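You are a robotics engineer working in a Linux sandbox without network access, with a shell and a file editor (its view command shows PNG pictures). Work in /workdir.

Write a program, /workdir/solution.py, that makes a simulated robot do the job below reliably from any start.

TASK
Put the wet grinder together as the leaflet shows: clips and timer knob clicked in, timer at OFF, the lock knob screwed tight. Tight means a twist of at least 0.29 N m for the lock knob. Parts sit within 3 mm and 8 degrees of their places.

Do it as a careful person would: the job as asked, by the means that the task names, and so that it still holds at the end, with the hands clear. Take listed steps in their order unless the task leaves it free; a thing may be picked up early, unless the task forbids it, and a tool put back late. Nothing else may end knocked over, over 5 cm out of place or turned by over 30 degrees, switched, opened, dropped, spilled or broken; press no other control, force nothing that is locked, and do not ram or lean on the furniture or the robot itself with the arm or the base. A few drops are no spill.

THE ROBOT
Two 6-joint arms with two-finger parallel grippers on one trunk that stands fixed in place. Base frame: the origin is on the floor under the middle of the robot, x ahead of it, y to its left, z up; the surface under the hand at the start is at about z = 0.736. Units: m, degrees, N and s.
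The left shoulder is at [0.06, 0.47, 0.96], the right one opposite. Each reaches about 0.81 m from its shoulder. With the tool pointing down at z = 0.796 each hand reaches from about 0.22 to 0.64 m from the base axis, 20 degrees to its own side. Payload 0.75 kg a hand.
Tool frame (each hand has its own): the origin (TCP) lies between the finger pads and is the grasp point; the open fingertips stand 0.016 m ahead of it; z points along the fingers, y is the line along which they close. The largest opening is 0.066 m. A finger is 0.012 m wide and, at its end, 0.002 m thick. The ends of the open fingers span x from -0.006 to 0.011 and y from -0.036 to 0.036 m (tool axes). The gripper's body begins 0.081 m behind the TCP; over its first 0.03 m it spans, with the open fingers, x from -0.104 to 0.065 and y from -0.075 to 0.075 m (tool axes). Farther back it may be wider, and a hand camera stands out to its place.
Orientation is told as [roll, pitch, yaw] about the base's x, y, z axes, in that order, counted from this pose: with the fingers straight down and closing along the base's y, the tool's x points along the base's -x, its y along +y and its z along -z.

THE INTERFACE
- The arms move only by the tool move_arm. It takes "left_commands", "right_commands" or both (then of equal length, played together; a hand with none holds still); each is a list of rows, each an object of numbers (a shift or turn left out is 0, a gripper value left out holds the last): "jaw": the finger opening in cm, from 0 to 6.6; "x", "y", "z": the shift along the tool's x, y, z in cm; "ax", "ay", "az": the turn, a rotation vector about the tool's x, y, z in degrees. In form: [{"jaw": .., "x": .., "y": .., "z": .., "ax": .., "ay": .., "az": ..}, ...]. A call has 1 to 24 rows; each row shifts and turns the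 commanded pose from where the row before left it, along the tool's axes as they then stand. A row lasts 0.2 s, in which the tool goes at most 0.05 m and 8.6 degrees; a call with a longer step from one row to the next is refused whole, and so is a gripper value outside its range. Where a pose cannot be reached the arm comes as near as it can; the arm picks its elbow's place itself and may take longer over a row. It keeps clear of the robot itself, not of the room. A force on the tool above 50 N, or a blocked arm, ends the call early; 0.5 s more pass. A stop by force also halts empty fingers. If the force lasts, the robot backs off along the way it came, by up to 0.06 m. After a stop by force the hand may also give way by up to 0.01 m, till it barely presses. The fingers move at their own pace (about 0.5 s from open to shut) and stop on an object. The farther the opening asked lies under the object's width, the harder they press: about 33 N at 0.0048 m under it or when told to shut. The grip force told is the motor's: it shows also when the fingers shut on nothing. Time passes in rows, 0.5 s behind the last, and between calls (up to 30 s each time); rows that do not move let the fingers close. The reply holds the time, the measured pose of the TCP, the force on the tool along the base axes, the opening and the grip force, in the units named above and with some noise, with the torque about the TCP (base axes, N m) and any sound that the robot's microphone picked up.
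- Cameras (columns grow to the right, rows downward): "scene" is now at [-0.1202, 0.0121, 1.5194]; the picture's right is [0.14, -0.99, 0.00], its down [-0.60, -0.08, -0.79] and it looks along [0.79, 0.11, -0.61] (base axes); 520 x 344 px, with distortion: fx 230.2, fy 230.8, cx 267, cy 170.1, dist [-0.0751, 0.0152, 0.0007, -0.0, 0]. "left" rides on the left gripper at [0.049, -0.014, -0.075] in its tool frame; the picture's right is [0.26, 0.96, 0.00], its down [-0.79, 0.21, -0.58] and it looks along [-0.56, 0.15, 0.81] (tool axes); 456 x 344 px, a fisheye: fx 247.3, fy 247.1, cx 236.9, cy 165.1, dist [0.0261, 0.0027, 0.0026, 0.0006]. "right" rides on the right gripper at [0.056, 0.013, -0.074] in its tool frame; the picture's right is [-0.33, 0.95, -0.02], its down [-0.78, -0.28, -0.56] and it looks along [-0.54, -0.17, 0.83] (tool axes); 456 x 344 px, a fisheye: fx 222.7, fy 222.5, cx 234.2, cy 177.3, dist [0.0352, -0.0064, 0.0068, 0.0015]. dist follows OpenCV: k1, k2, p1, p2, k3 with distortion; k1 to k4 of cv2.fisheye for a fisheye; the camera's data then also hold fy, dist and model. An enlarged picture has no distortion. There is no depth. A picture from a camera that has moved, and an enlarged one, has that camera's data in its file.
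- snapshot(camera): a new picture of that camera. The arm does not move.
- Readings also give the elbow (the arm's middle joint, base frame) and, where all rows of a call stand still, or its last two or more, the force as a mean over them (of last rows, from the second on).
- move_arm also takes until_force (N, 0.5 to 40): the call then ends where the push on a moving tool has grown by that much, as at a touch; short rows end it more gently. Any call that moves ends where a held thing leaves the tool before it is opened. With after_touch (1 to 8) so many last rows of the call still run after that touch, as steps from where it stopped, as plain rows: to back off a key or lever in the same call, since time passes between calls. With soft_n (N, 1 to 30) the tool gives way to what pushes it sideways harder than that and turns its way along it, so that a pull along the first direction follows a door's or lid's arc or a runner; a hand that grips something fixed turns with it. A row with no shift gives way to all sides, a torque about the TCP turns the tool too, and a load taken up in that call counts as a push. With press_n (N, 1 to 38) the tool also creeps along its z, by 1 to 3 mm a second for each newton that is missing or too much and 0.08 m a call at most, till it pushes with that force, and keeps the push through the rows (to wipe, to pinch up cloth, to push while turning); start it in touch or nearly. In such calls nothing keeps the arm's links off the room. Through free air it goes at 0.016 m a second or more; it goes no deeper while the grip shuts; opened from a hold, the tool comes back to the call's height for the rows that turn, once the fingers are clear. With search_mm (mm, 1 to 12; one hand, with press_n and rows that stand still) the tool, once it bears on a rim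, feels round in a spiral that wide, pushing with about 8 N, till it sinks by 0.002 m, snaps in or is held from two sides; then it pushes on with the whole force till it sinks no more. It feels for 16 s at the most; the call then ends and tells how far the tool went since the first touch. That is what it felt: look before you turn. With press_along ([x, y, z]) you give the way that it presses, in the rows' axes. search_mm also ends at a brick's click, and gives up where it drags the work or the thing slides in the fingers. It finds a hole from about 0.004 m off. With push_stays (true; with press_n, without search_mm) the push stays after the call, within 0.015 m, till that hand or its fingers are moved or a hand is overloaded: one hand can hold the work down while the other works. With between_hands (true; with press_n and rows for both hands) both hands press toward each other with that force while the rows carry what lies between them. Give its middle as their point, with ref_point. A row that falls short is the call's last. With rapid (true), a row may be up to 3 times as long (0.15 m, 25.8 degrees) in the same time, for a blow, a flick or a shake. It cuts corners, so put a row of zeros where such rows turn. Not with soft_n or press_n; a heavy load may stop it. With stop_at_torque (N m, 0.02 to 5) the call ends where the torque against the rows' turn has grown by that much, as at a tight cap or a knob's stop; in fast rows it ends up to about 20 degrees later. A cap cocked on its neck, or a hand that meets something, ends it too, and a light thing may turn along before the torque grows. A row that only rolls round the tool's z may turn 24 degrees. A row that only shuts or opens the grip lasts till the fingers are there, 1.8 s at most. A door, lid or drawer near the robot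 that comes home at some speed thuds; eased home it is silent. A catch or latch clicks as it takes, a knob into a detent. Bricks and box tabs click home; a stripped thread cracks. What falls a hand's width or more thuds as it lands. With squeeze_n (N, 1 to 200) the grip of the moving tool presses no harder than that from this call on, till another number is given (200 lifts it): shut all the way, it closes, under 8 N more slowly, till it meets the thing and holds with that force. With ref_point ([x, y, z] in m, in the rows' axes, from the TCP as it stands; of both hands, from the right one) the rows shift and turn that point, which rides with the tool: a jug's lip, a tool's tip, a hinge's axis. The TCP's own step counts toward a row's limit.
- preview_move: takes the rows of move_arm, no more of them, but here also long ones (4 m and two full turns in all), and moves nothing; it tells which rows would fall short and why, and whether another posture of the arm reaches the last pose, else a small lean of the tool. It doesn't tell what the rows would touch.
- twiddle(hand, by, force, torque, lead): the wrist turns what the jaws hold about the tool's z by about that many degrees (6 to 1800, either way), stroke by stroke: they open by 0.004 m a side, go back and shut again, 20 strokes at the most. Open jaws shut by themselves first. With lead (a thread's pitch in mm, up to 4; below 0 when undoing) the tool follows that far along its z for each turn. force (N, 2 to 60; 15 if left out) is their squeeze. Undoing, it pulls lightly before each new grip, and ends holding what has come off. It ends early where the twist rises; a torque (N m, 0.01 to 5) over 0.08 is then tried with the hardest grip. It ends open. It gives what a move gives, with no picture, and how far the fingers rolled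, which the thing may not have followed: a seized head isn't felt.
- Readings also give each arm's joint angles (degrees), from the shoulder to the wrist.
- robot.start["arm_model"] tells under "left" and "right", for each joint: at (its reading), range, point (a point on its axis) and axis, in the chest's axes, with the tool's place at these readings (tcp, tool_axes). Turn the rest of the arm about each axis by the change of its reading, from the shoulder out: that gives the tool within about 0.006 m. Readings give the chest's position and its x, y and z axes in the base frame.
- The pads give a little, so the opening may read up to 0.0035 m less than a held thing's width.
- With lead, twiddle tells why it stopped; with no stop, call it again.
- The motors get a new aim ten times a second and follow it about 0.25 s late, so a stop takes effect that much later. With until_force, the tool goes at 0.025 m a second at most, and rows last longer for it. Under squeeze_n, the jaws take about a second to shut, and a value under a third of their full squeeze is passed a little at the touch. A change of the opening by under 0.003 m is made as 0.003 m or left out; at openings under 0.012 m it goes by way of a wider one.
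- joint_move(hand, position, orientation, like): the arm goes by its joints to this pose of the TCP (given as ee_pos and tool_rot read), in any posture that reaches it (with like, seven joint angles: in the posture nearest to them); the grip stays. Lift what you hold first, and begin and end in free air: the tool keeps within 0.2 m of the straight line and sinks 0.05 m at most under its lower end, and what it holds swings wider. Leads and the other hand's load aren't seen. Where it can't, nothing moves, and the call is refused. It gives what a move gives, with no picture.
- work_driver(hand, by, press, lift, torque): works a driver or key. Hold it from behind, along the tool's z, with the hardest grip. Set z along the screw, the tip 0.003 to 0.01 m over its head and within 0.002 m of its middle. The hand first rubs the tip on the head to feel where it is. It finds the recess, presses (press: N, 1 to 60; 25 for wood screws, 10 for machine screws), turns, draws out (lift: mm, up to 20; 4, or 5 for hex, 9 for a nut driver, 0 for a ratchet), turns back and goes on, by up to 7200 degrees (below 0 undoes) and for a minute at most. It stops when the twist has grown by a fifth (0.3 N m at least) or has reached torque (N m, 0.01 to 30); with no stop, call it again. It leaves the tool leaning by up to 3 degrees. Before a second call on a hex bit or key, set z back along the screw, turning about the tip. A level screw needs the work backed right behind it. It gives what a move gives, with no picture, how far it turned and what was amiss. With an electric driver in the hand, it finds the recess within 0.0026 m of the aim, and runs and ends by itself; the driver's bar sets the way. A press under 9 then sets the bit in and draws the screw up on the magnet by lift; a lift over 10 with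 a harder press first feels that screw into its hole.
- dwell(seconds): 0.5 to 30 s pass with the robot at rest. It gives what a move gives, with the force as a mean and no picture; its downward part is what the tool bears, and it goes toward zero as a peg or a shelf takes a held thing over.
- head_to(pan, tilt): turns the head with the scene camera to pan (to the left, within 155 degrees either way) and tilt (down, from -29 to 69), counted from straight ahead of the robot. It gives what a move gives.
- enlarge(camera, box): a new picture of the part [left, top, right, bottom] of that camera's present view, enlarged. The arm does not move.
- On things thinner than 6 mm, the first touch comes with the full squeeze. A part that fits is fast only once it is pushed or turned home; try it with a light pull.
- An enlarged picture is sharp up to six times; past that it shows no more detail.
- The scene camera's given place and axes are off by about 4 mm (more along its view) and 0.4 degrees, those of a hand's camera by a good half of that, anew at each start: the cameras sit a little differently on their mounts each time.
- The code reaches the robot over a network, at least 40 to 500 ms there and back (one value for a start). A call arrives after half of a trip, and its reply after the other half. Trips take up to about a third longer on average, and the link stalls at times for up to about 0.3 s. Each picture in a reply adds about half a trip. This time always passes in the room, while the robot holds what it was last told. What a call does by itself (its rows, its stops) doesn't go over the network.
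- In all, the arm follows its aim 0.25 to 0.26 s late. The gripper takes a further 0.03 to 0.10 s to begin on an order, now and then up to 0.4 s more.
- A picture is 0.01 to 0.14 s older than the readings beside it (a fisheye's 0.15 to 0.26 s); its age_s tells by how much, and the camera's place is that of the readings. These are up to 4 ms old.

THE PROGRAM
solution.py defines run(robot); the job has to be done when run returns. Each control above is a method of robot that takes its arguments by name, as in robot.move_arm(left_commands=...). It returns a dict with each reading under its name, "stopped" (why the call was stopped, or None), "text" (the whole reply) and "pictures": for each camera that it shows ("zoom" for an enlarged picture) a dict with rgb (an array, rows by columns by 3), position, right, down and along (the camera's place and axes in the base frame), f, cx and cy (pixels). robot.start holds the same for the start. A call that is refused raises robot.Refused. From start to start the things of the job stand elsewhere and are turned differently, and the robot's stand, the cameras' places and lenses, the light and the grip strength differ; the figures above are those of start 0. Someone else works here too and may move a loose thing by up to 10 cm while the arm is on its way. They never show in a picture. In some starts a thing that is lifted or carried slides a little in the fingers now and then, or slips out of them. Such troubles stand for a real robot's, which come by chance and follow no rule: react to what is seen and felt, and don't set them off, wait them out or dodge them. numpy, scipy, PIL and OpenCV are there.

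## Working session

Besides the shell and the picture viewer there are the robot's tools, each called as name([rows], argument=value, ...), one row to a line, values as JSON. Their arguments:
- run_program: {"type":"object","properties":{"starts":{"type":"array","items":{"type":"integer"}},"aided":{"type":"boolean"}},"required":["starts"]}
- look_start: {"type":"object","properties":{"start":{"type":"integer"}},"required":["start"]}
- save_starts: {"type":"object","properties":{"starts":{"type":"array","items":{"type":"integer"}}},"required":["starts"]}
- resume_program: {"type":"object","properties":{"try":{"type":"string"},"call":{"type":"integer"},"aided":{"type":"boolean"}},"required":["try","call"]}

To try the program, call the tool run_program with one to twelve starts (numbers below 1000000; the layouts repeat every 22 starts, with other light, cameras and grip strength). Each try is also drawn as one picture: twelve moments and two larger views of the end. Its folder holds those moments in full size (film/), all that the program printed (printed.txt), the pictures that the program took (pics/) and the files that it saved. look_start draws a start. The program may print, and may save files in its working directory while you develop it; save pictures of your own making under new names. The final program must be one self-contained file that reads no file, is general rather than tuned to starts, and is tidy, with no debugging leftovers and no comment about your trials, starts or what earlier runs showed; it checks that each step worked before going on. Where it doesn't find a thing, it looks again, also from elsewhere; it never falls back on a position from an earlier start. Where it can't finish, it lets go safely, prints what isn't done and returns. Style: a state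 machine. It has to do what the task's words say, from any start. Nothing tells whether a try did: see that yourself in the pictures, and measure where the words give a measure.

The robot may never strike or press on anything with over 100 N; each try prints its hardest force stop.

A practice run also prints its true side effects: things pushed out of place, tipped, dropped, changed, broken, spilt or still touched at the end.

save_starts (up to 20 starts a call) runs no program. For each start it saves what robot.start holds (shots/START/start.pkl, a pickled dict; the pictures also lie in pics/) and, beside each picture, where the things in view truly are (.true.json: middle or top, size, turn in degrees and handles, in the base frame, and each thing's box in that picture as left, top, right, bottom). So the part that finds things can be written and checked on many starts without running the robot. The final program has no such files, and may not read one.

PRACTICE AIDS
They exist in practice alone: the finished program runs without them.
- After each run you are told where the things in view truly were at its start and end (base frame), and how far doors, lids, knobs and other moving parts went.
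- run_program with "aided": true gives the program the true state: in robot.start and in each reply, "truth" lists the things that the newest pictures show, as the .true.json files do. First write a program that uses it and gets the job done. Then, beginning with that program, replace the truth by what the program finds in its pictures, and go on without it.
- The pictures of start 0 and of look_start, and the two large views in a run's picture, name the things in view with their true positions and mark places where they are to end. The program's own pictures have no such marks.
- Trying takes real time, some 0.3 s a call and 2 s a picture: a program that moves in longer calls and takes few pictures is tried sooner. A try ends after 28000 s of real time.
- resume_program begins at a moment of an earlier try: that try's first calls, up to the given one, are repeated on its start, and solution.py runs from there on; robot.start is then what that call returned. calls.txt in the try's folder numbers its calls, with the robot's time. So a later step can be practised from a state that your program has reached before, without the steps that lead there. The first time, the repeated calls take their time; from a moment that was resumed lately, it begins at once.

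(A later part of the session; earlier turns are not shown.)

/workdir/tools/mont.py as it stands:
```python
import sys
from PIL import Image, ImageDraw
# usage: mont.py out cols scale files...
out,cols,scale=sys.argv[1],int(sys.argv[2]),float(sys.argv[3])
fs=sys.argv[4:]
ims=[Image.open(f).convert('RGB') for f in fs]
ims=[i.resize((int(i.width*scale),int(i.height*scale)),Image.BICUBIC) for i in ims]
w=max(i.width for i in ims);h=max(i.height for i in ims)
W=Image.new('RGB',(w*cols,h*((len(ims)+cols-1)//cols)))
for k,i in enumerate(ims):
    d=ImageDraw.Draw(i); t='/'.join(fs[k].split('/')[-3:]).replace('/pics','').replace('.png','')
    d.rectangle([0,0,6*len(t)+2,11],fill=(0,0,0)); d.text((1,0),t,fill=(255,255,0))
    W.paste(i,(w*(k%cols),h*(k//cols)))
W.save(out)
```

View /tmp/a.png

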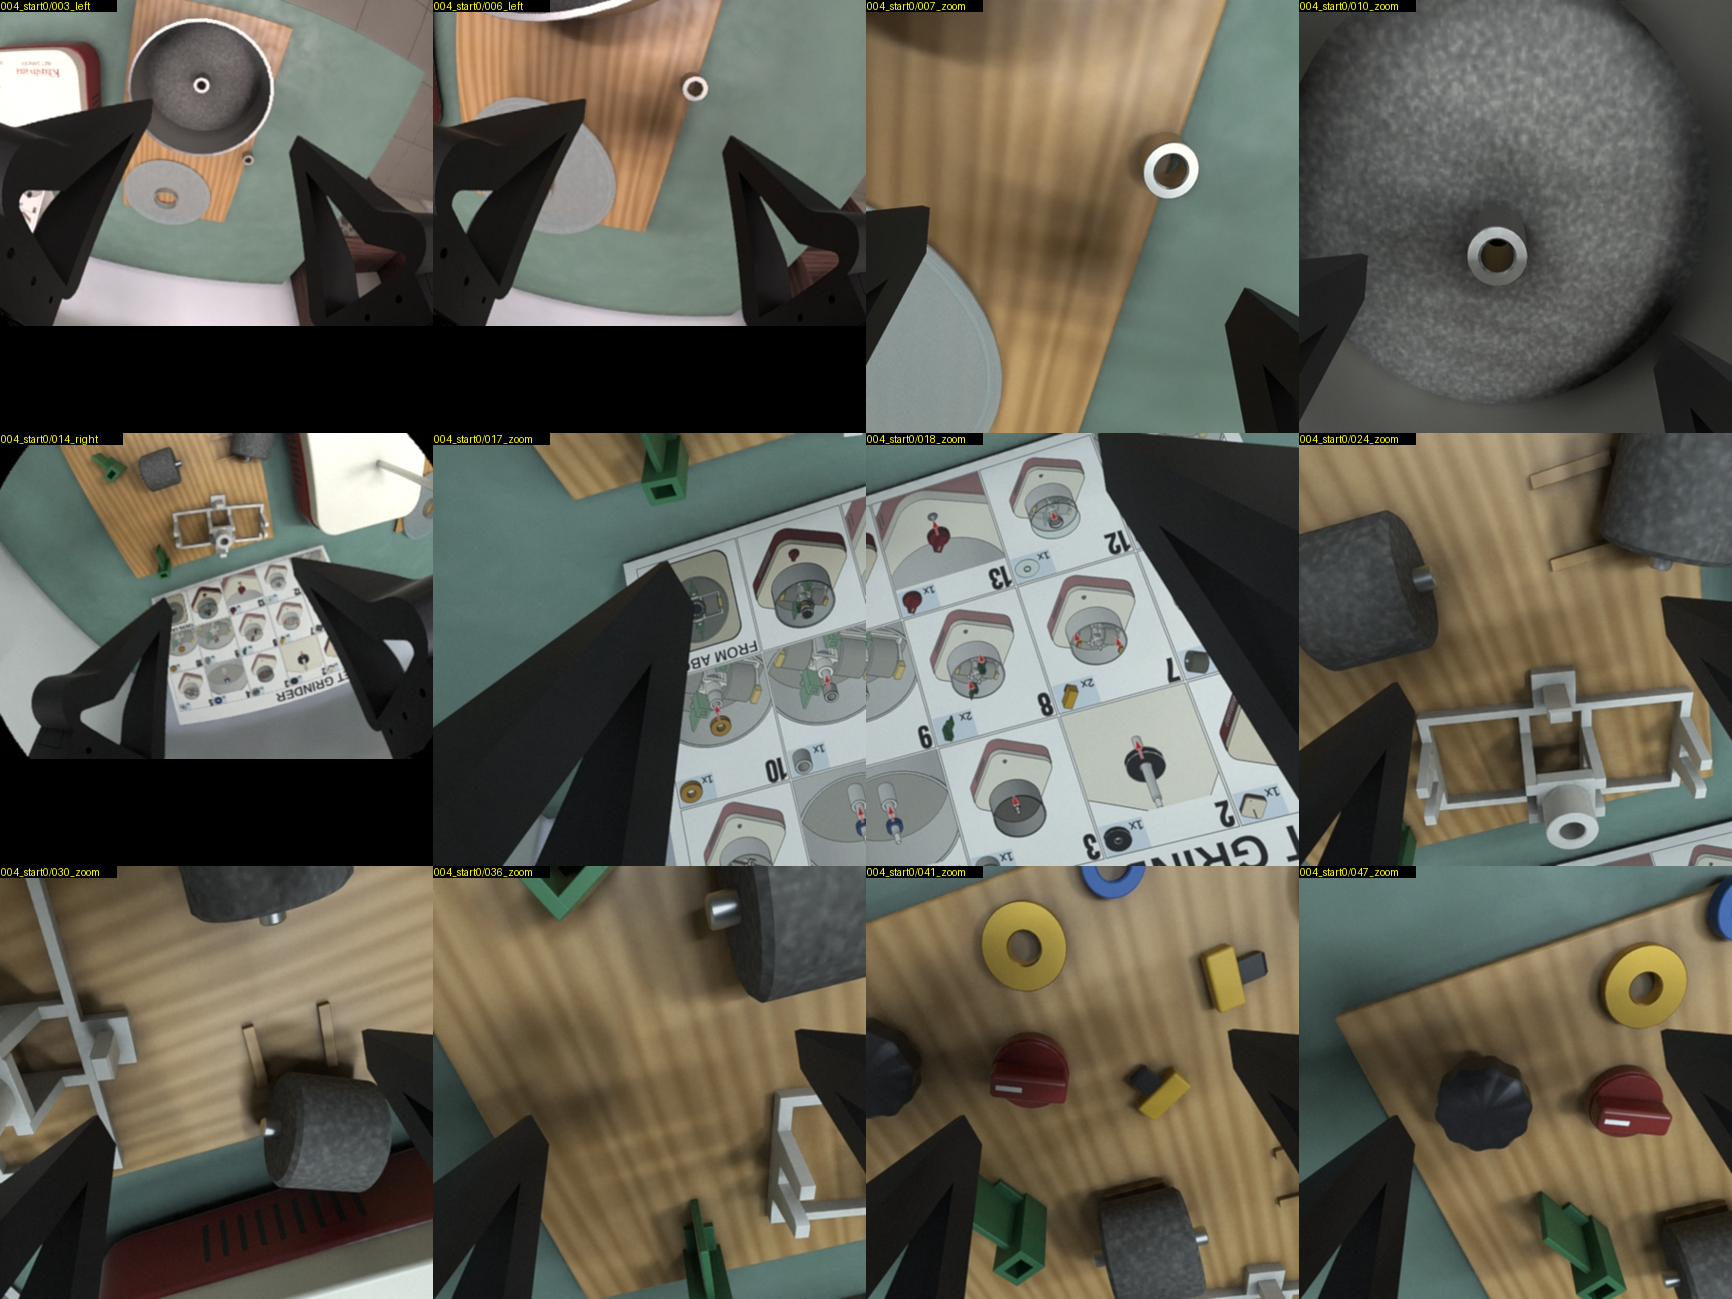

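```bash
cd /workdir; cat > dev/kin.py <<'E'
import pickle, time
import numpy as np, cv2
from scipy.spatial.transform import Rotation as Rot
R0=np.diag([-1.,1,-1])
def rpy2R(rpy): return Rot.from_euler('xyz',rpy,degrees=True).as_matrix()@R0
def R2rpy(R): return Rot.from_matrix(R@R0.T).as_euler('xyz',degrees=True)
def Rz(a): c,s=np.cos(a),np.sin(a); return np.array([[c,-s,0],[s,c,0],[0,0,1.]])
def Ry(a): c,s=np.cos(a),np.sin(a); return np.array([[c,0,s],[0,1.,0],[-s,0,c]])
def Rx(a): c,s=np.cos(a),np.sin(a); return np.array([[1.,0,0],[0,c,-s],[0,s,c]])
SH={'left':np.array([.06,.47,.96]),'right':np.array([.06,-.47,.96])}
UP=np.array([.05955,0,.3]);LU=np.linalg.norm(UP);BE=np.arctan2(UP[0],UP[2]);LF=.3;LH=.1997
rad=np.radians;deg=np.degrees
def qread(r,side):
    q=rad(np.array(r[side+'_joint angles'])[[0,1,3,4,5,6]])
    return q*np.array([-1,1,1,-1,1,-1]) if side=='left' else q
def fk(side,q,jac=False):
    R1=Rz(q[0]);R2=R1@Ry(q[1]);e=SH[side]+R2@UP;R3=R2@Ry(q[2]);w=e+R3[:,2]*LF
    R4=R3@Rz(q[3]);R5=R4@Ry(q[4]);R=R5@Rz(q[5]);p=w+R[:,2]*LH
    if not jac: return p,R
    ax=np.array([R1[:,2],R1[:,1],R1[:,1],R3[:,2],R4[:,1],R[:,2]]);pt=np.array([SH[side],SH[side],e,w,w,w])
    return p,R,np.vstack([np.cross(ax,p-pt).T,ax.T])
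def ik(side,p,R):
    w=p-R[:,2]*LH-SH[side];d=np.linalg.norm(w)
    c=(d*d-LU*LU-LF*LF)/(2*LU*LF)
    if abs(c)>1: return None
    b=np.arccos(c);q1=np.arctan2(w[1],w[0])
    q2=np.arctan2(np.hypot(w[0],w[1]),w[2])-np.arctan2(LF*np.sin(b),LU+LF*c)-BE;q3=b+BE
    M=(Rz(q1)@Ry(q2+q3)).T@R
    q5=np.arccos(np.clip(M[2,2],-1,1));q4=np.arctan2(M[1,2],M[0,2]);q6=np.arctan2(M[2,1],-M[2,0])
    return np.array([q1,q2,q3,q4,q5,q6])
def okq(q): return q is not None and q[2]>rad(24) and rad(-100)<q[1]<rad(69) and rad(8)<q[4]<rad(124) and abs(q[3])<rad(170) and abs(q[5])<rad(173)
def tool(head,tilt,spin=0): return Rz(rad(head))@Ry(rad(180-tilt))@Rz(rad(spin))
LOG=[];MOV=[]
class A:
    def __init__(s,robot,side):
        s.robot=robot;s.side=side; s.take(robot.start); s.cp=s.p+np.array([.002,0,.002]); s.cR=rpy2R([0,0,0]); s.verbose=True
        c=robot.start['pictures'][side]; s.camp=s.R.T@(c['position']-s.p); s.camR=s.R.T@np.array([c['right'],c['down'],c['along']]).T; s.c=c
    def take(s,r):
        s.r=r; s.p=np.array(r[s.side+'_ee_pos']); s.R=rpy2R(r[s.side+'_tool_rot']); s.q=qread(r,s.side)
    def row(s,p,R,jaw=None):
        t=s.cR.T@(p-s.cp)*100;a=deg(Rot.from_matrix(s.cR.T@R).as_rotvec())
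        row=dict(x=t[0],y=t[1],z=t[2],ax=a[0],ay=a[1],az=a[2])
        if jaw is not None: row['jaw']=jaw
        s.cp=p;s.cR=R
        return {k:float(v) for k,v in row.items()}
    def rows(s,p,R,step=0.04,ang=8,jaw=None):
        p=np.array(p,float);p0,Rs=s.cp,s.cR
        rv=Rot.from_matrix(Rs.T@R).as_rotvec()
        n=max(1,int(np.ceil(max(np.linalg.norm(p-p0)/step,np.degrees(np.linalg.norm(rv))/ang))))
        return [s.row(p0+(p-p0)*i/n,Rs@Rot.from_rotvec(rv*i/n).as_matrix(),jaw) for i in range(1,n+1)]
    def jrows(s,p,R,jaw=None):
        q0=ik(s.side,s.cp,s.cR);q1=ik(s.side,np.array(p,float),R)
        for n in range(1,200):
            P=[fk(s.side,q0+(q1-q0)*i/n) for i in range(n+1)]
            if all(np.linalg.norm(a[0]-b[0])<.04 and Rot.from_matrix(a[1].T@b[1]).magnitude()<rad(8) for a,b in zip(P,P[1:])): break
        return [s.row(*x,jaw) for x in P[1:]]
    def send(s,rows,**kw):
        for i in range(0,len(rows),24):
            r=s.robot.move_arm(**{s.side+'_commands':rows[i:i+24]},**kw); s.take(r)
            if r['stopped']: print('STOP',r['stopped']); break
        MOV.append(dict(side=s.side,cp=s.cp,cR=s.cR,r={k:v for k,v in r.items() if k!='truth'}))
        return r
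    def go(s,p,R,step=0.04,jaw=None,joint=False,**kw):
        if not okq(ik(s.side,np.array(p,float),R)): print('UNREACHABLE',s.side,p); return None
        r=s.send(s.jrows(p,R,jaw) if joint else s.rows(p,R,step=step,jaw=jaw),**kw)
        if s.verbose: s.show()
        return r
    def view(s,target,dist,R,half=.05,tag='',full=True):
        p=np.array(target)-R@(s.camp+s.camR[:,2]*dist)
        if s.go(p,R,joint=True) is None: return
        s.take(s.robot.dwell(seconds=.5))
        if full: snap(s.robot,s.side,tag=tag,arm=s)
        h=s.c['f']*np.arctan(half/dist)
        snap(s.robot,s.side,[s.c['cx']-h,s.c['cy']-h,s.c['cx']+h,s.c['cy']+h],tag=tag,arm=s)
    def show(s):
        r=s.r
        print(s.side[0],'t',r['time_s'],s.cp.round(3),'err',((s.p-s.cp)*1000).round(1),deg(Rot.from_matrix(s.R@s.cR.T).as_rotvec()).round(1),'F',r[s.side+'_contact_force'],'M',r[s.side+'_moment'],'w',r[s.side+'_gripper_width'],r[s.side+'_grip_force'])
def snap(robot,cam,box=None,tag='',arm=None):
    r=robot.snapshot(camera=cam) if box is None else robot.enlarge(camera=cam,box=[float(b) for b in box])
    r=dict(r); r['cam']=cam; r['tag']=tag; r['box']=box; r['nmov']=len(MOV)
    if arm: r['read']={k:v for k,v in arm.r.items() if k not in('truth','pictures')}
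    LOG.append(r); return r
def save():
    pickle.dump((LOG,MOV),open('log.pkl','wb'))
E
cat > dev/e2.py <<'E'
def run(robot):
    L=A(robot,'left');R=A(robot,'right');L.verbose=R.verbose=False
    robot.head_to(pan=0,tilt=45)
    # gripper seen from the other hand
    R.go([0.36,-0.10,1.0],tool(0,0,0),joint=True)
    for sp,jaw in [(0,6.6),(90,6.6),(90,0),(-90,2.4),(45,6.6)]:
        R.go([0.36,-0.10,1.0],tool(0,0,sp),joint=True,jaw=jaw); robot.dwell(seconds=1)
        L.view([0.36,-0.10,1.07],0.36,tool(-90,57,0),half=.14,tag='grip',full=False)
    L.go([0.3,0.4,1.08],tool(0,0),joint=True)
    R.go([0.3,-0.45,1.05],tool(0,0),joint=True)
    snap(robot,'scene',tag='scene')
    cr=[0.687,-0.236,0.778]
    R.view(cr,0.22,tool(0,15),half=.09,tag='cradle')
    R.view(cr,0.17,tool(-14,30),half=.09,tag='cradle')
    R.view(cr,0.22,tool(76,35),half=.07,tag='cradle')
    R.view(cr,0.2,tool(30,40,150),half=.09,tag='cradle')
    R.view([0.557,-0.284,0.773],0.2,tool(10,33,165),half=.045,tag='stone')
    R.view([0.514,-0.353,0.767],0.18,tool(10,33,165),half=.04,tag='wiper')
    R.view([0.46,-0.28,0.755],0.18,tool(20,33,165),half=.05,tag='clip')
    R.view([0.40,-0.30,0.755],0.2,tool(20,33,165),half=.09,tag='rings')
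    R.view([0.557,-0.284,0.773],0.2,tool(-5,20),half=.045,tag='stone')
    R.view([0.514,-0.353,0.767],0.17,tool(-65,30),half=.04,tag='wiper')
    R.view([0.514,-0.353,0.767],0.17,tool(25,30),half=.04,tag='wiper')
    R.view([0.514,-0.353,0.767],0.17,tool(110,30),half=.04,tag='wiper')
    R.view([0.435,-0.335,0.76],0.19,tool(-25,40),half=.06,tag='knobs')
    R.view([0.41,-0.22,0.75],0.19,tool(0,38),half=.09,tag='rings')
    R.view([0.439,-0.21,0.75],0.15,tool(3,30),half=.025,tag='clip')
    R.view([0.478,-0.256,0.75],0.17,tool(27,25),half=.025,tag='clip')
    R.go([0.35,-0.2,1.0],tool(30,20),joint=True)
    R.view([0.50,-0.045,0.825],0.15,tool(20,25),half=.03,tag='stub')
    R.view([0.50,-0.045,0.825],0.15,tool(45,0),half=.03,tag='stub')
    R.view([0.50,-0.045,0.825],0.2,tool(45,35,165),half=.04,tag='stub')
    R.view([0.62,0.03,0.94],0.16,tool(42,55),half=.03,tag='shaft')
    R.view([0.62,0.03,0.89],0.22,tool(42,40),half=.08,tag='shaft')
    save()
E
cat dev/kin.py dev/e2.py > solution.py; python3 - <<'E'
exec(open('/workdir/dev/kin.py').read())
for s in range(3):
    d=pickle.load(open(f'/workdir/shots/{s}/start.pkl','rb'))
    for side in SH:
        p,R=fk(side,qread(d,side)); print((p-d[side+'_ee_pos']).round(4),R2rpy(R).round(2),d[side+'_tool_rot'],deg(ik(side,np.array(d[side+'_ee_pos']),rpy2R(d[side+'_tool_rot']))).round(2))
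for s in range(12):
    d=pickle.load(open(f'/workdir/shots/{s}/start.pkl','rb'))
    o=''
    for side in SH:
        c=d['pictures'][side];R=rpy2R(d[side+'_tool_rot'])
        o+=f"{(R.T@(c['position']-d[side+'_ee_pos'])).round(3)} {(R.T@c['along']).round(2)} f{c['f']} {c['model']} "
    c=d['pictures']['scene'];print(o,c['position'].round(2),c['f'],c['rgb'].shape)
E
```

```text
[-0.0003 -0.0001 -0.0004] [ 0.6   0.57 -0.12] [0.6, 0.5, -0.1] [-60.38  16.41  65.91  -0.14  98.45 -60.3 ]
[ 0.0001 -0.0001  0.0003] [-0.6   0.54 -0.  ] [-0.6, 0.5, 0.0] [40.83  8.48 81.28 -0.13 91.01 40.83]
[-0.0002 -0.0003  0.0002] [ 0.8   0.41 -0.1 ] [0.9, 0.4, 0.0] [-6.3180e+01  3.7220e+01  3.4000e+01  5.0000e-02  1.0976e+02 -6.3160e+01]
[-0.0002 -0.0003  0.0001] [-0.23  0.66  0.1 ] [-0.2, 0.6, 0.1] [ 1.972e+01 -6.900e-01  9.171e+01  1.000e-02  8.962e+01  1.962e+01]
[-0.0001 -0.      0.0002] [ 0.67  0.61 -0.11] [0.7, 0.6, -0.1] [-5.420e+01  2.823e+01  5.709e+01 -8.000e-02  9.561e+01 -5.410e+01]
[-0.0001  0.0001 -0.    ] [-0.16  0.79  0.1 ] [-0.2, 0.8, 0.1] [1.840e+01 1.082e+01 8.077e+01 6.000e-02 8.924e+01 1.830e+01]
[ 0.048 -0.014 -0.075] [-0.56  0.15  0.81] f247.3 fisheye [ 0.055  0.012 -0.073] [-0.54 -0.17  0.83] f222.7 fisheye  [-0.12  0.01  1.52] 230.2 (344, 520, 3)
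[ 0.05  -0.009 -0.069] [-0.63  0.13  0.76] f240.1 fisheye [ 0.052  0.018 -0.073] [-0.52 -0.21  0.83] f222.7 fisheye  [-0.12 -0.    1.51] 274.9 (344, 520, 3)
[ 0.053 -0.018 -0.071] [-0.59  0.2   0.78] f243.0 fisheye [ 0.052  0.009 -0.072] [-0.59 -0.2   0.78] f233.1 fisheye  [-0.13 -0.01  1.5 ] 257.4 (344, 520, 3)
[ 0.051 -0.017 -0.072] [-0.62  0.2   0.76] f233.9 fisheye [ 0.054  0.011 -0.073] [-0.62 -0.23  0.75] f215.6 fisheye  [-0.12  0.01  1.51] 253.5 (344, 520, 3)
[ 0.051 -0.018 -0.074] [-0.6   0.14  0.79] f239.1 fisheye [ 0.055  0.011 -0.074] [-0.62 -0.13  0.77] f239.3 fisheye  [-0.12 -0.01  1.51] 217.6 (344, 520, 3)
[ 0.048 -0.019 -0.075] [-0.54  0.2   0.82] f218.3 fisheye [ 0.045  0.017 -0.071] [-0.54 -0.08  0.84] f221.1 fisheye  [-0.13  0.01  1.51] 260.1 (344, 520, 3)
[ 0.052 -0.009 -0.07 ] [-0.56  0.12  0.82] f242.5 fisheye [ 0.049  0.018 -0.069] [-0.59 -0.21  0.78] f232.9 fisheye  [-0.13  0.02  1.5 ] 247.6 (344, 520, 3)
[ 0.053 -0.013 -0.075] [-0.54  0.14  0.83] f244.0 fisheye [ 0.048  0.009 -0.069] [-0.59 -0.16  0.79] f226.8 fisheye  [-0.13  0.01  1.5 ] 213.2 (344, 520, 3)
[ 0.049 -0.02  -0.071] [-0.6   0.17  0.78] f236.6 fisheye [ 0.05   0.013 -0.071] [-0.56 -0.12  0.82] f232.3 fisheye  [-0.12  0.01  1.51] 233.9 (344, 520, 3)
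[ 0.047 -0.01  -0.07 ] [-0.63  0.14  0.77] f226.0 fisheye [ 0.049  0.009 -0.073] [-0.54 -0.19  0.82] f217.7 fisheye  [-0.13  0.    1.5 ] 230.0 (344, 520, 3)
[ 0.051 -0.009 -0.073] [-0.55  0.08  0.83] f239.2 fisheye [ 0.047  0.013 -0.069] [-0.58 -0.19  0.79] f221.3 fisheye  [-0.13 -0.01  1.5 ] 218.3 (344, 520, 3)
[ 0.042 -0.016 -0.069] [-0.6   0.12  0.79] f223.8 fisheye [ 0.056  0.012 -0.073] [-0.58 -0.1   0.81] f237.0 fisheye  [-0.14  0.01  1.49] 283.7 (344, 520, 3)
```

run_program(starts=[0], aided=true)

```text
start 0: the program ran to its end; ended at 156 s after 112 calls; force stops 0; side effects: none; picture: runs/005_start0/film.png
truly, at the start (base frame, m): grinder motor base middle [0.596, 0.03, 0.845], turned -89.0 degrees; drive coupling middle [0.418, -0.153, 0.751], turned 49.0 degrees; grinder drum middle [0.5, 0.331, 0.791], turned 11.0 degrees; seal collar middle [0.384, -0.247, 0.75], turned -4.0 degrees; roller cradle middle [0.687, -0.236, 0.778], turned 76.0 degrees; roller stone middle [0.562, -0.151, 0.773], turned 152.0 degrees; batter wiper middle [0.704, -0.355, 0.767], turned 80.0 degrees; roller stone middle [0.557, -0.284, 0.773], turned 85.0 degrees; batter wiper middle [0.514, -0.353, 0.767], turned 113.0 degrees; thrust washer middle [0.4, -0.288, 0.75], turned -83.0 degrees; drum cover middle [0.767, 0.286, 0.759], turned -15.0 degrees; axle clip middle [0.439, -0.21, 0.75], turned 93.0 degrees; axle clip middle [0.478, -0.256, 0.75], turned -153.0 degrees; lock knob middle [0.419, -0.365, 0.76], turned -104.0 degrees; timer knob middle [0.45, -0.307, 0.758], turned 152.0 degrees; parts board middle [0.558, -0.279, 0.743], turned -93.0 degrees
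truly, at the end (base frame, m): grinder motor base middle [0.596, 0.03, 0.845], turned -89.0 degrees; drive coupling middle [0.421, -0.142, 0.751], turned 47.0 degrees; grinder drum middle [0.5, 0.331, 0.791], turned 11.0 degrees; seal collar middle [0.382, -0.231, 0.75], turned -3.0 degrees; roller cradle middle [0.687, -0.234, 0.778], turned 74.0 degrees; roller stone middle [0.563, -0.147, 0.774], turned 150.0 degrees; batter wiper middle [0.7, -0.354, 0.767], turned 79.0 degrees; roller stone middle [0.554, -0.296, 0.773], turned 84.0 degrees; batter wiper middle [0.511, -0.345, 0.767], turned 111.0 degrees; thrust washer middle [0.397, -0.255, 0.75], turned -65.0 degrees; drum cover middle [0.767, 0.286, 0.759], turned -15.0 degrees; axle clip middle [0.441, -0.2, 0.75], turned 90.0 degrees; axle clip middle [0.478, -0.247, 0.75], turned -154.0 degrees; lock knob middle [0.436, -0.309, 0.762], turned -173.0 degrees; timer knob middle [0.467, -0.305, 0.758], turned 161.0 degrees; parts board middle [0.557, -0.273, 0.743], turned -95.0 degrees
UNREACHABLE right [ 0.51175781 -0.36065727  0.8548082 ]
UNREACHABLE right [ 0.44806043 -0.36521353  0.80724187]
```

```bash
cd /workdir; d=runs/005_start0/pics; f=($d/*zoom.png); echo ${#f[@]}; python3 tools/mont.py /tmp/a.png 3 1.1 ${f[@]:0:9};  python3 tools/mont.py /tmp/b.png 4 0.9 ${f[@]:9:16}
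```

```text
24
```

View /tmp/a.png

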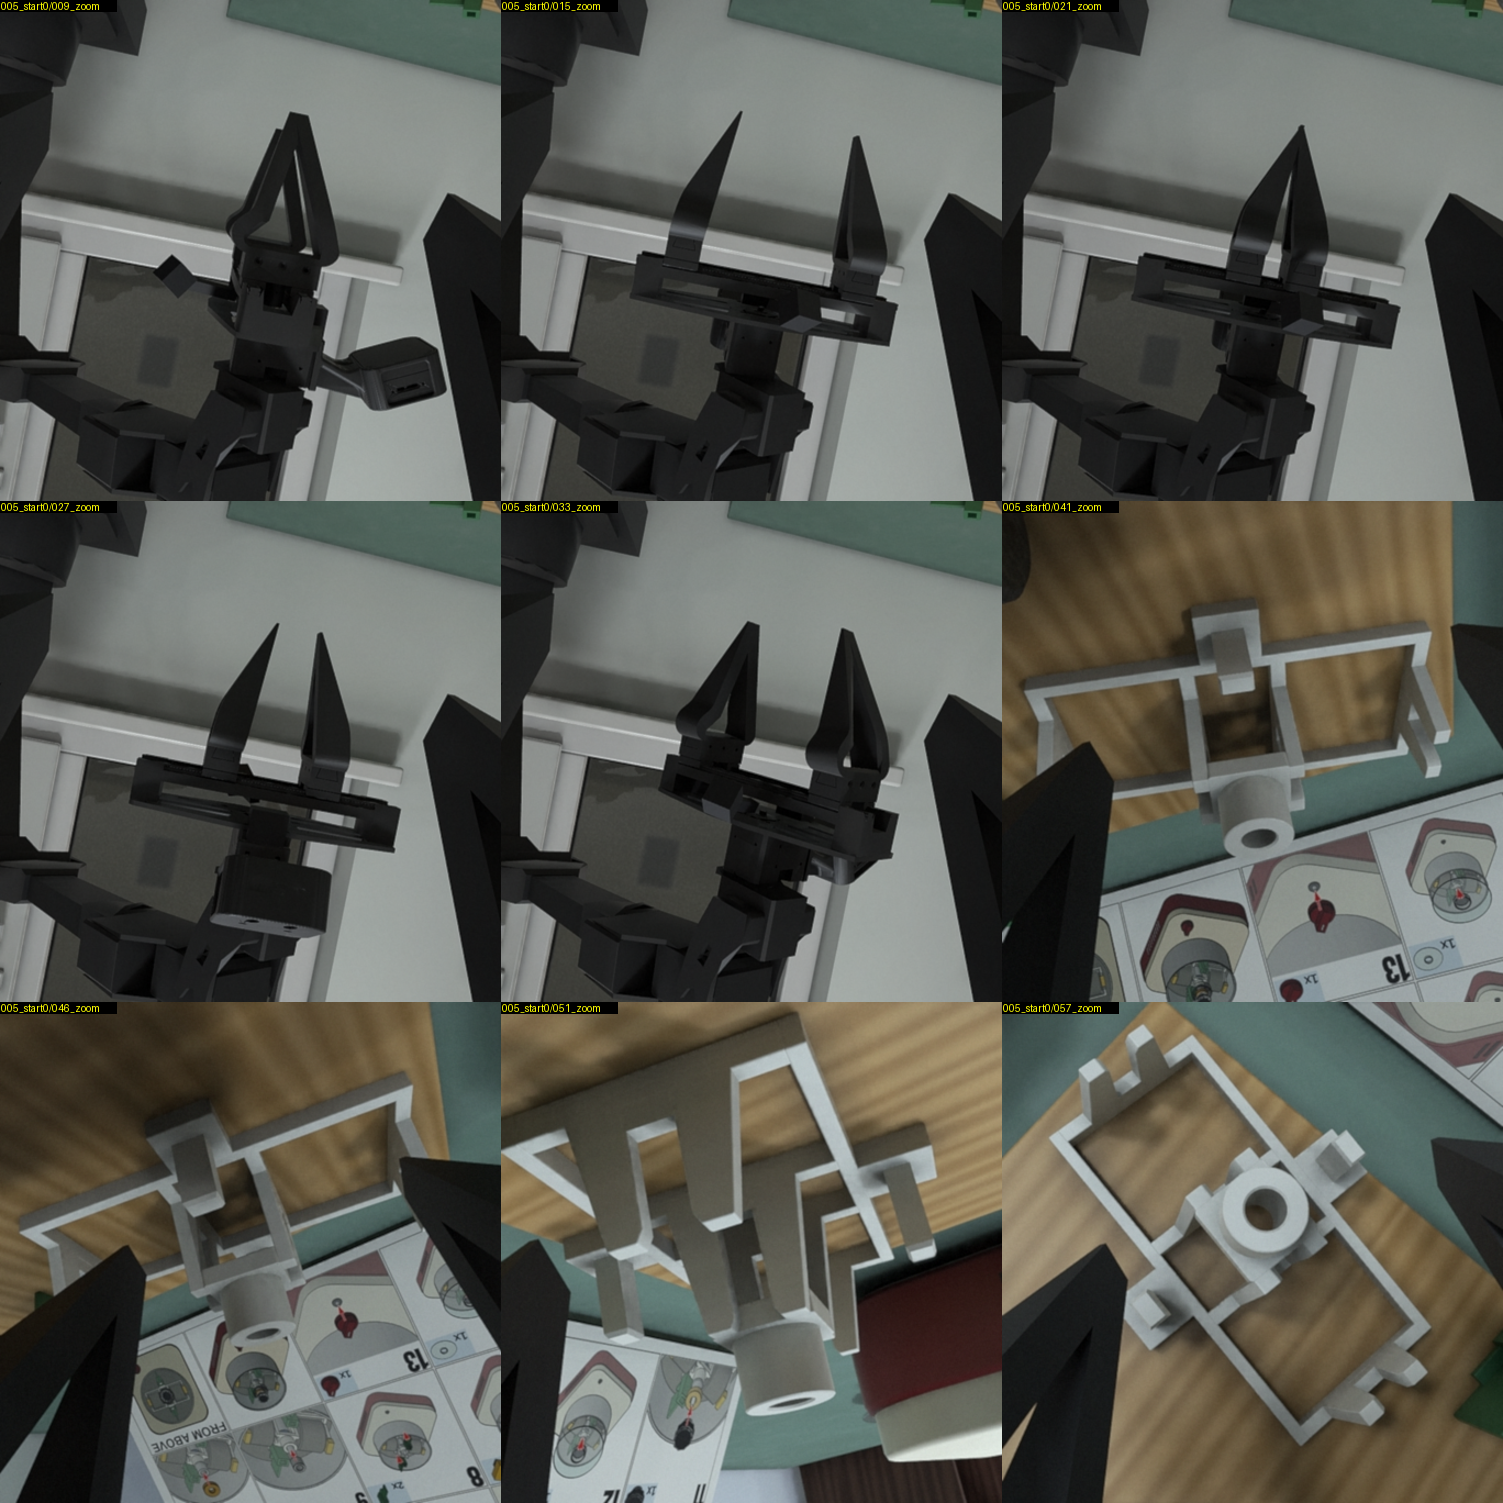

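View /tmp/b.png

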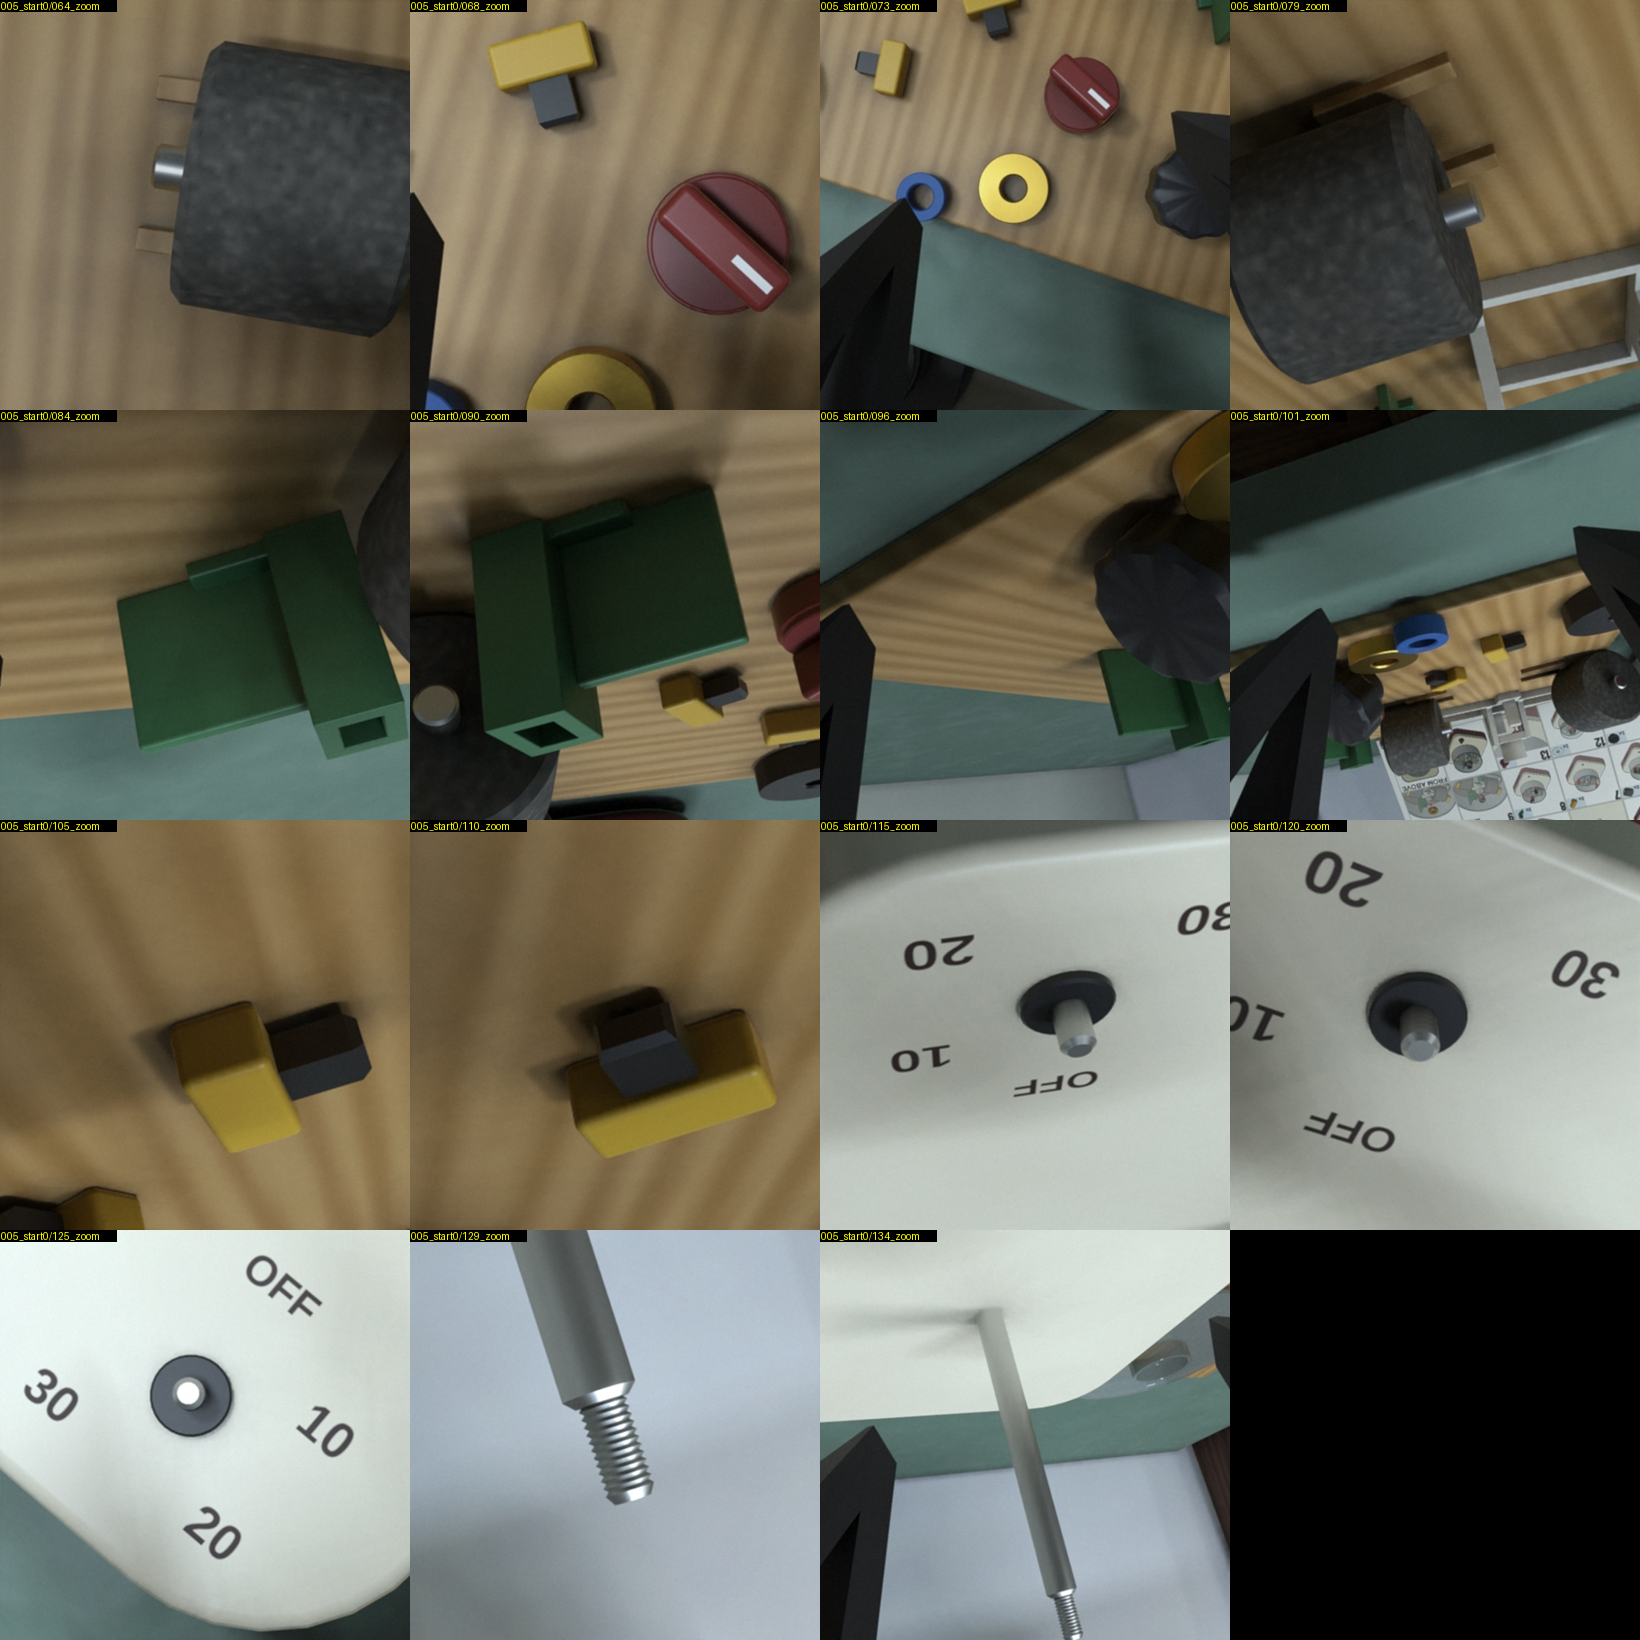

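```bash
cd /workdir; cat > dev/e3.py <<'E'
def run(robot):
    L=A(robot,'left');R=A(robot,'right');L.verbose=R.verbose=False
    L.go([0.3,0.4,1.08],tool(0,0),joint=True)
    rng=np.random.default_rng(0)
    for p,T in [([0.42,-0.3,0.9],tool(25,5)),([0.58,-0.05,1.0],tool(40,50))]:
        R.go(p,T,joint=True)
        q0=ik('right',np.array(p),T)
        for k in list(range(0,6))+list(range(6,-7,-1))+list(range(-6,1)):
            R.go(*fk('right',q0+rad(np.array([.15,.15,.15,.4,.4,.4]))*k))
        for k in range(3):
            R.take(robot.dwell(seconds=2)); MOV.append(dict(side='right',cp=R.cp,cR=R.cR,r=R.r))
    R.go([0.3,-0.4,1.08],tool(0,0),joint=True)
    # drag test
    L.verbose=True
    L.go([0.52,0.11,0.98],tool(-38,50),joint=True)
    L.go([0.56,0.077,0.90],tool(-38,50))
    L.go([0.622,0.03,0.862],tool(-38,50),step=.01)
    snap(robot,'left',arm=L)
    L.send([{'jaw':0}]);L.show()
    for i in range(8):
        L.go(L.cp+[-.01,0.002,0],L.cR,step=.005)
    r=snap(robot,'scene');print([t for t in r['truth'] if 'base' in t['name']])
    L.send([{'jaw':6}]);L.show()
    L.go(L.cp+[-.06,0.05,.08],L.cR)
    save()
E
cat dev/kin.py dev/e3.py > solution.py
```

```text
(no output)
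```

run_program(starts=[0], aided=true)

```text
start 0: the program ran to its end; ended at 95 s after 77 calls; force stops 0; side effects: none; picture: runs/006_start0/film.png
truly, at the start (base frame, m): grinder motor base middle [0.596, 0.03, 0.845], turned -89.0 degrees; drive coupling middle [0.418, -0.153, 0.751], turned 49.0 degrees; grinder drum middle [0.5, 0.331, 0.791], turned 11.0 degrees; seal collar middle [0.384, -0.247, 0.75], turned -4.0 degrees; roller cradle middle [0.687, -0.236, 0.778], turned 76.0 degrees; roller stone middle [0.562, -0.151, 0.773], turned 152.0 degrees; batter wiper middle [0.704, -0.355, 0.767], turned 80.0 degrees; roller stone middle [0.557, -0.284, 0.773], turned 85.0 degrees; batter wiper middle [0.514, -0.353, 0.767], turned 113.0 degrees; thrust washer middle [0.4, -0.288, 0.75], turned -83.0 degrees; drum cover middle [0.767, 0.286, 0.759], turned -15.0 degrees; axle clip middle [0.439, -0.21, 0.75], turned 93.0 degrees; axle clip middle [0.478, -0.256, 0.75], turned -153.0 degrees; lock knob middle [0.419, -0.365, 0.76], turned -104.0 degrees; timer knob middle [0.45, -0.307, 0.758], turned 152.0 degrees; parts board middle [0.558, -0.279, 0.743], turned -93.0 degrees
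truly, at the end (base frame, m): grinder motor base middle [0.546, 0.056, 0.845], turned -86.0 degrees; drive coupling middle [0.418, -0.153, 0.751], turned 49.0 degrees; grinder drum middle [0.5, 0.331, 0.791], turned 11.0 degrees; seal collar middle [0.384, -0.247, 0.75], turned -4.0 degrees; roller cradle middle [0.687, -0.236, 0.778], turned 76.0 degrees; roller stone middle [0.562, -0.151, 0.773], turned 152.0 degrees; batter wiper middle [0.704, -0.355, 0.767], turned 80.0 degrees; roller stone middle [0.557, -0.284, 0.773], turned 85.0 degrees; batter wiper middle [0.514, -0.353, 0.767], turned 113.0 degrees; thrust washer middle [0.4, -0.288, 0.75], turned -83.0 degrees; drum cover middle [0.767, 0.286, 0.759], turned -15.0 degrees; axle clip middle [0.439, -0.21, 0.75], turned 92.0 degrees; axle clip middle [0.478, -0.256, 0.75], turned -152.0 degrees; lock knob middle [0.419, -0.365, 0.76], turned -104.0 degrees; timer knob middle [0.45, -0.307, 0.758], turned 152.0 degrees; parts board middle [0.608, 0.317, 0.741], turned -94.0 degrees
l t 77.0 [0.52 0.11 0.98] err [-4.   5.1 -4.8] [ 0.4  1.3 -0. ] F [-12.6, 9.1, 0.1] M [0.28, 0.25, -0.05] w 0.066 0.1
l t 78.3 [0.56  0.077 0.9  ] err [-4.4  3.9 -1.4] [ 0.4  1.3 -0.1] F [-12.4, 11.8, 2.1] M [0.24, 0.36, 0.06] w 0.066 0.0
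l t 80.8 [0.622 0.03  0.862] err [-6.2  1.6 -3.5] [ 0.1  1.  -0.3] F [-20.8, 16.6, 1.8] M [-0.32, -0.29, -0.01] w 0.066 0.1
l t 82.5 [0.622 0.03  0.862] err [-8.7 -2.2 -4.8] [-0.1  1.2 -0.2] F [-14.2, 8.5, 3.6] M [0.07, 0.47, -0.11] w 0.0116 33.0
l t 83.8 [0.612 0.032 0.862] err [-1.7 -1.7 -4.6] [-1.   0.7  0.5] F [28.8, -22.8, -1.1] M [-0.06, 0.53, -0.05] w 0.0116 33.0
l t 85.1 [0.602 0.034 0.862] err [ 1.4  2.  -4.9] [-1.   0.6  0.9] F [29.6, -20.1, -0.4] M [-0.05, 0.46, 0.06] w 0.0116 33.7
l t 86.4 [0.592 0.036 0.862] err [ 4.1  4.4 -5. ] [-0.9  0.5  1.2] F [29.4, -20.6, -0.7] M [-0.03, 0.54, -0.1] w 0.0116 32.9
l t 87.7 [0.582 0.038 0.862] err [ 6.7  6.1 -4.9] [-0.8  0.5  1.4] F [28.8, -19.3, -0.2] M [-0.04, 0.5, -0.08] w 0.0116 33.1
l t 89.1 [0.572 0.04  0.862] err [ 7.8  8.2 -5.2] [-0.8  0.6  1.5] F [27.0, -17.8, 0.7] M [-0.07, 0.27, 0.11] w 0.0116 33.1
l t 90.4 [0.562 0.042 0.862] err [ 9.8  8.8 -5.4] [-0.9  0.5  1.7] F [26.4, -17.6, 0.2] M [-0.07, 0.4, 0.05] w 0.0116 33.2
l t 91.7 [0.552 0.044 0.862] err [ 9.6 10.1 -5.6] [-0.8  0.7  1.8] F [24.7, -17.5, -0.6] M [0.02, 0.29, 0.16] w 0.0118 33.0
UNREACHABLE left [0.542 0.046 0.862]
[{'name': 'grinder motor base', 'centre': [0.546, 0.056, 0.845], 'size': [0.242, 0.275, 0.218], 'yaw': -86.0, 'tilt': 0, 'foot_top_z': [0.736, 0.954]}]
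l t 93.5 [0.552 0.044 0.862] err [ -4.1   1.8 -12.2] [ 0.6  1.1 -0. ] F [5.3, -2.9, -2.9] M [-0.36, -0.21, -0.05] w 0.0598 0.0
l t 94.8 [0.492 0.094 0.942] err [ -1.4   0.7 -14.8] [0.9 1.5 0.1] F [10.8, -10.2, -6.1] M [-0.26, -0.28, -0.12] w 0.0598 0.0
```

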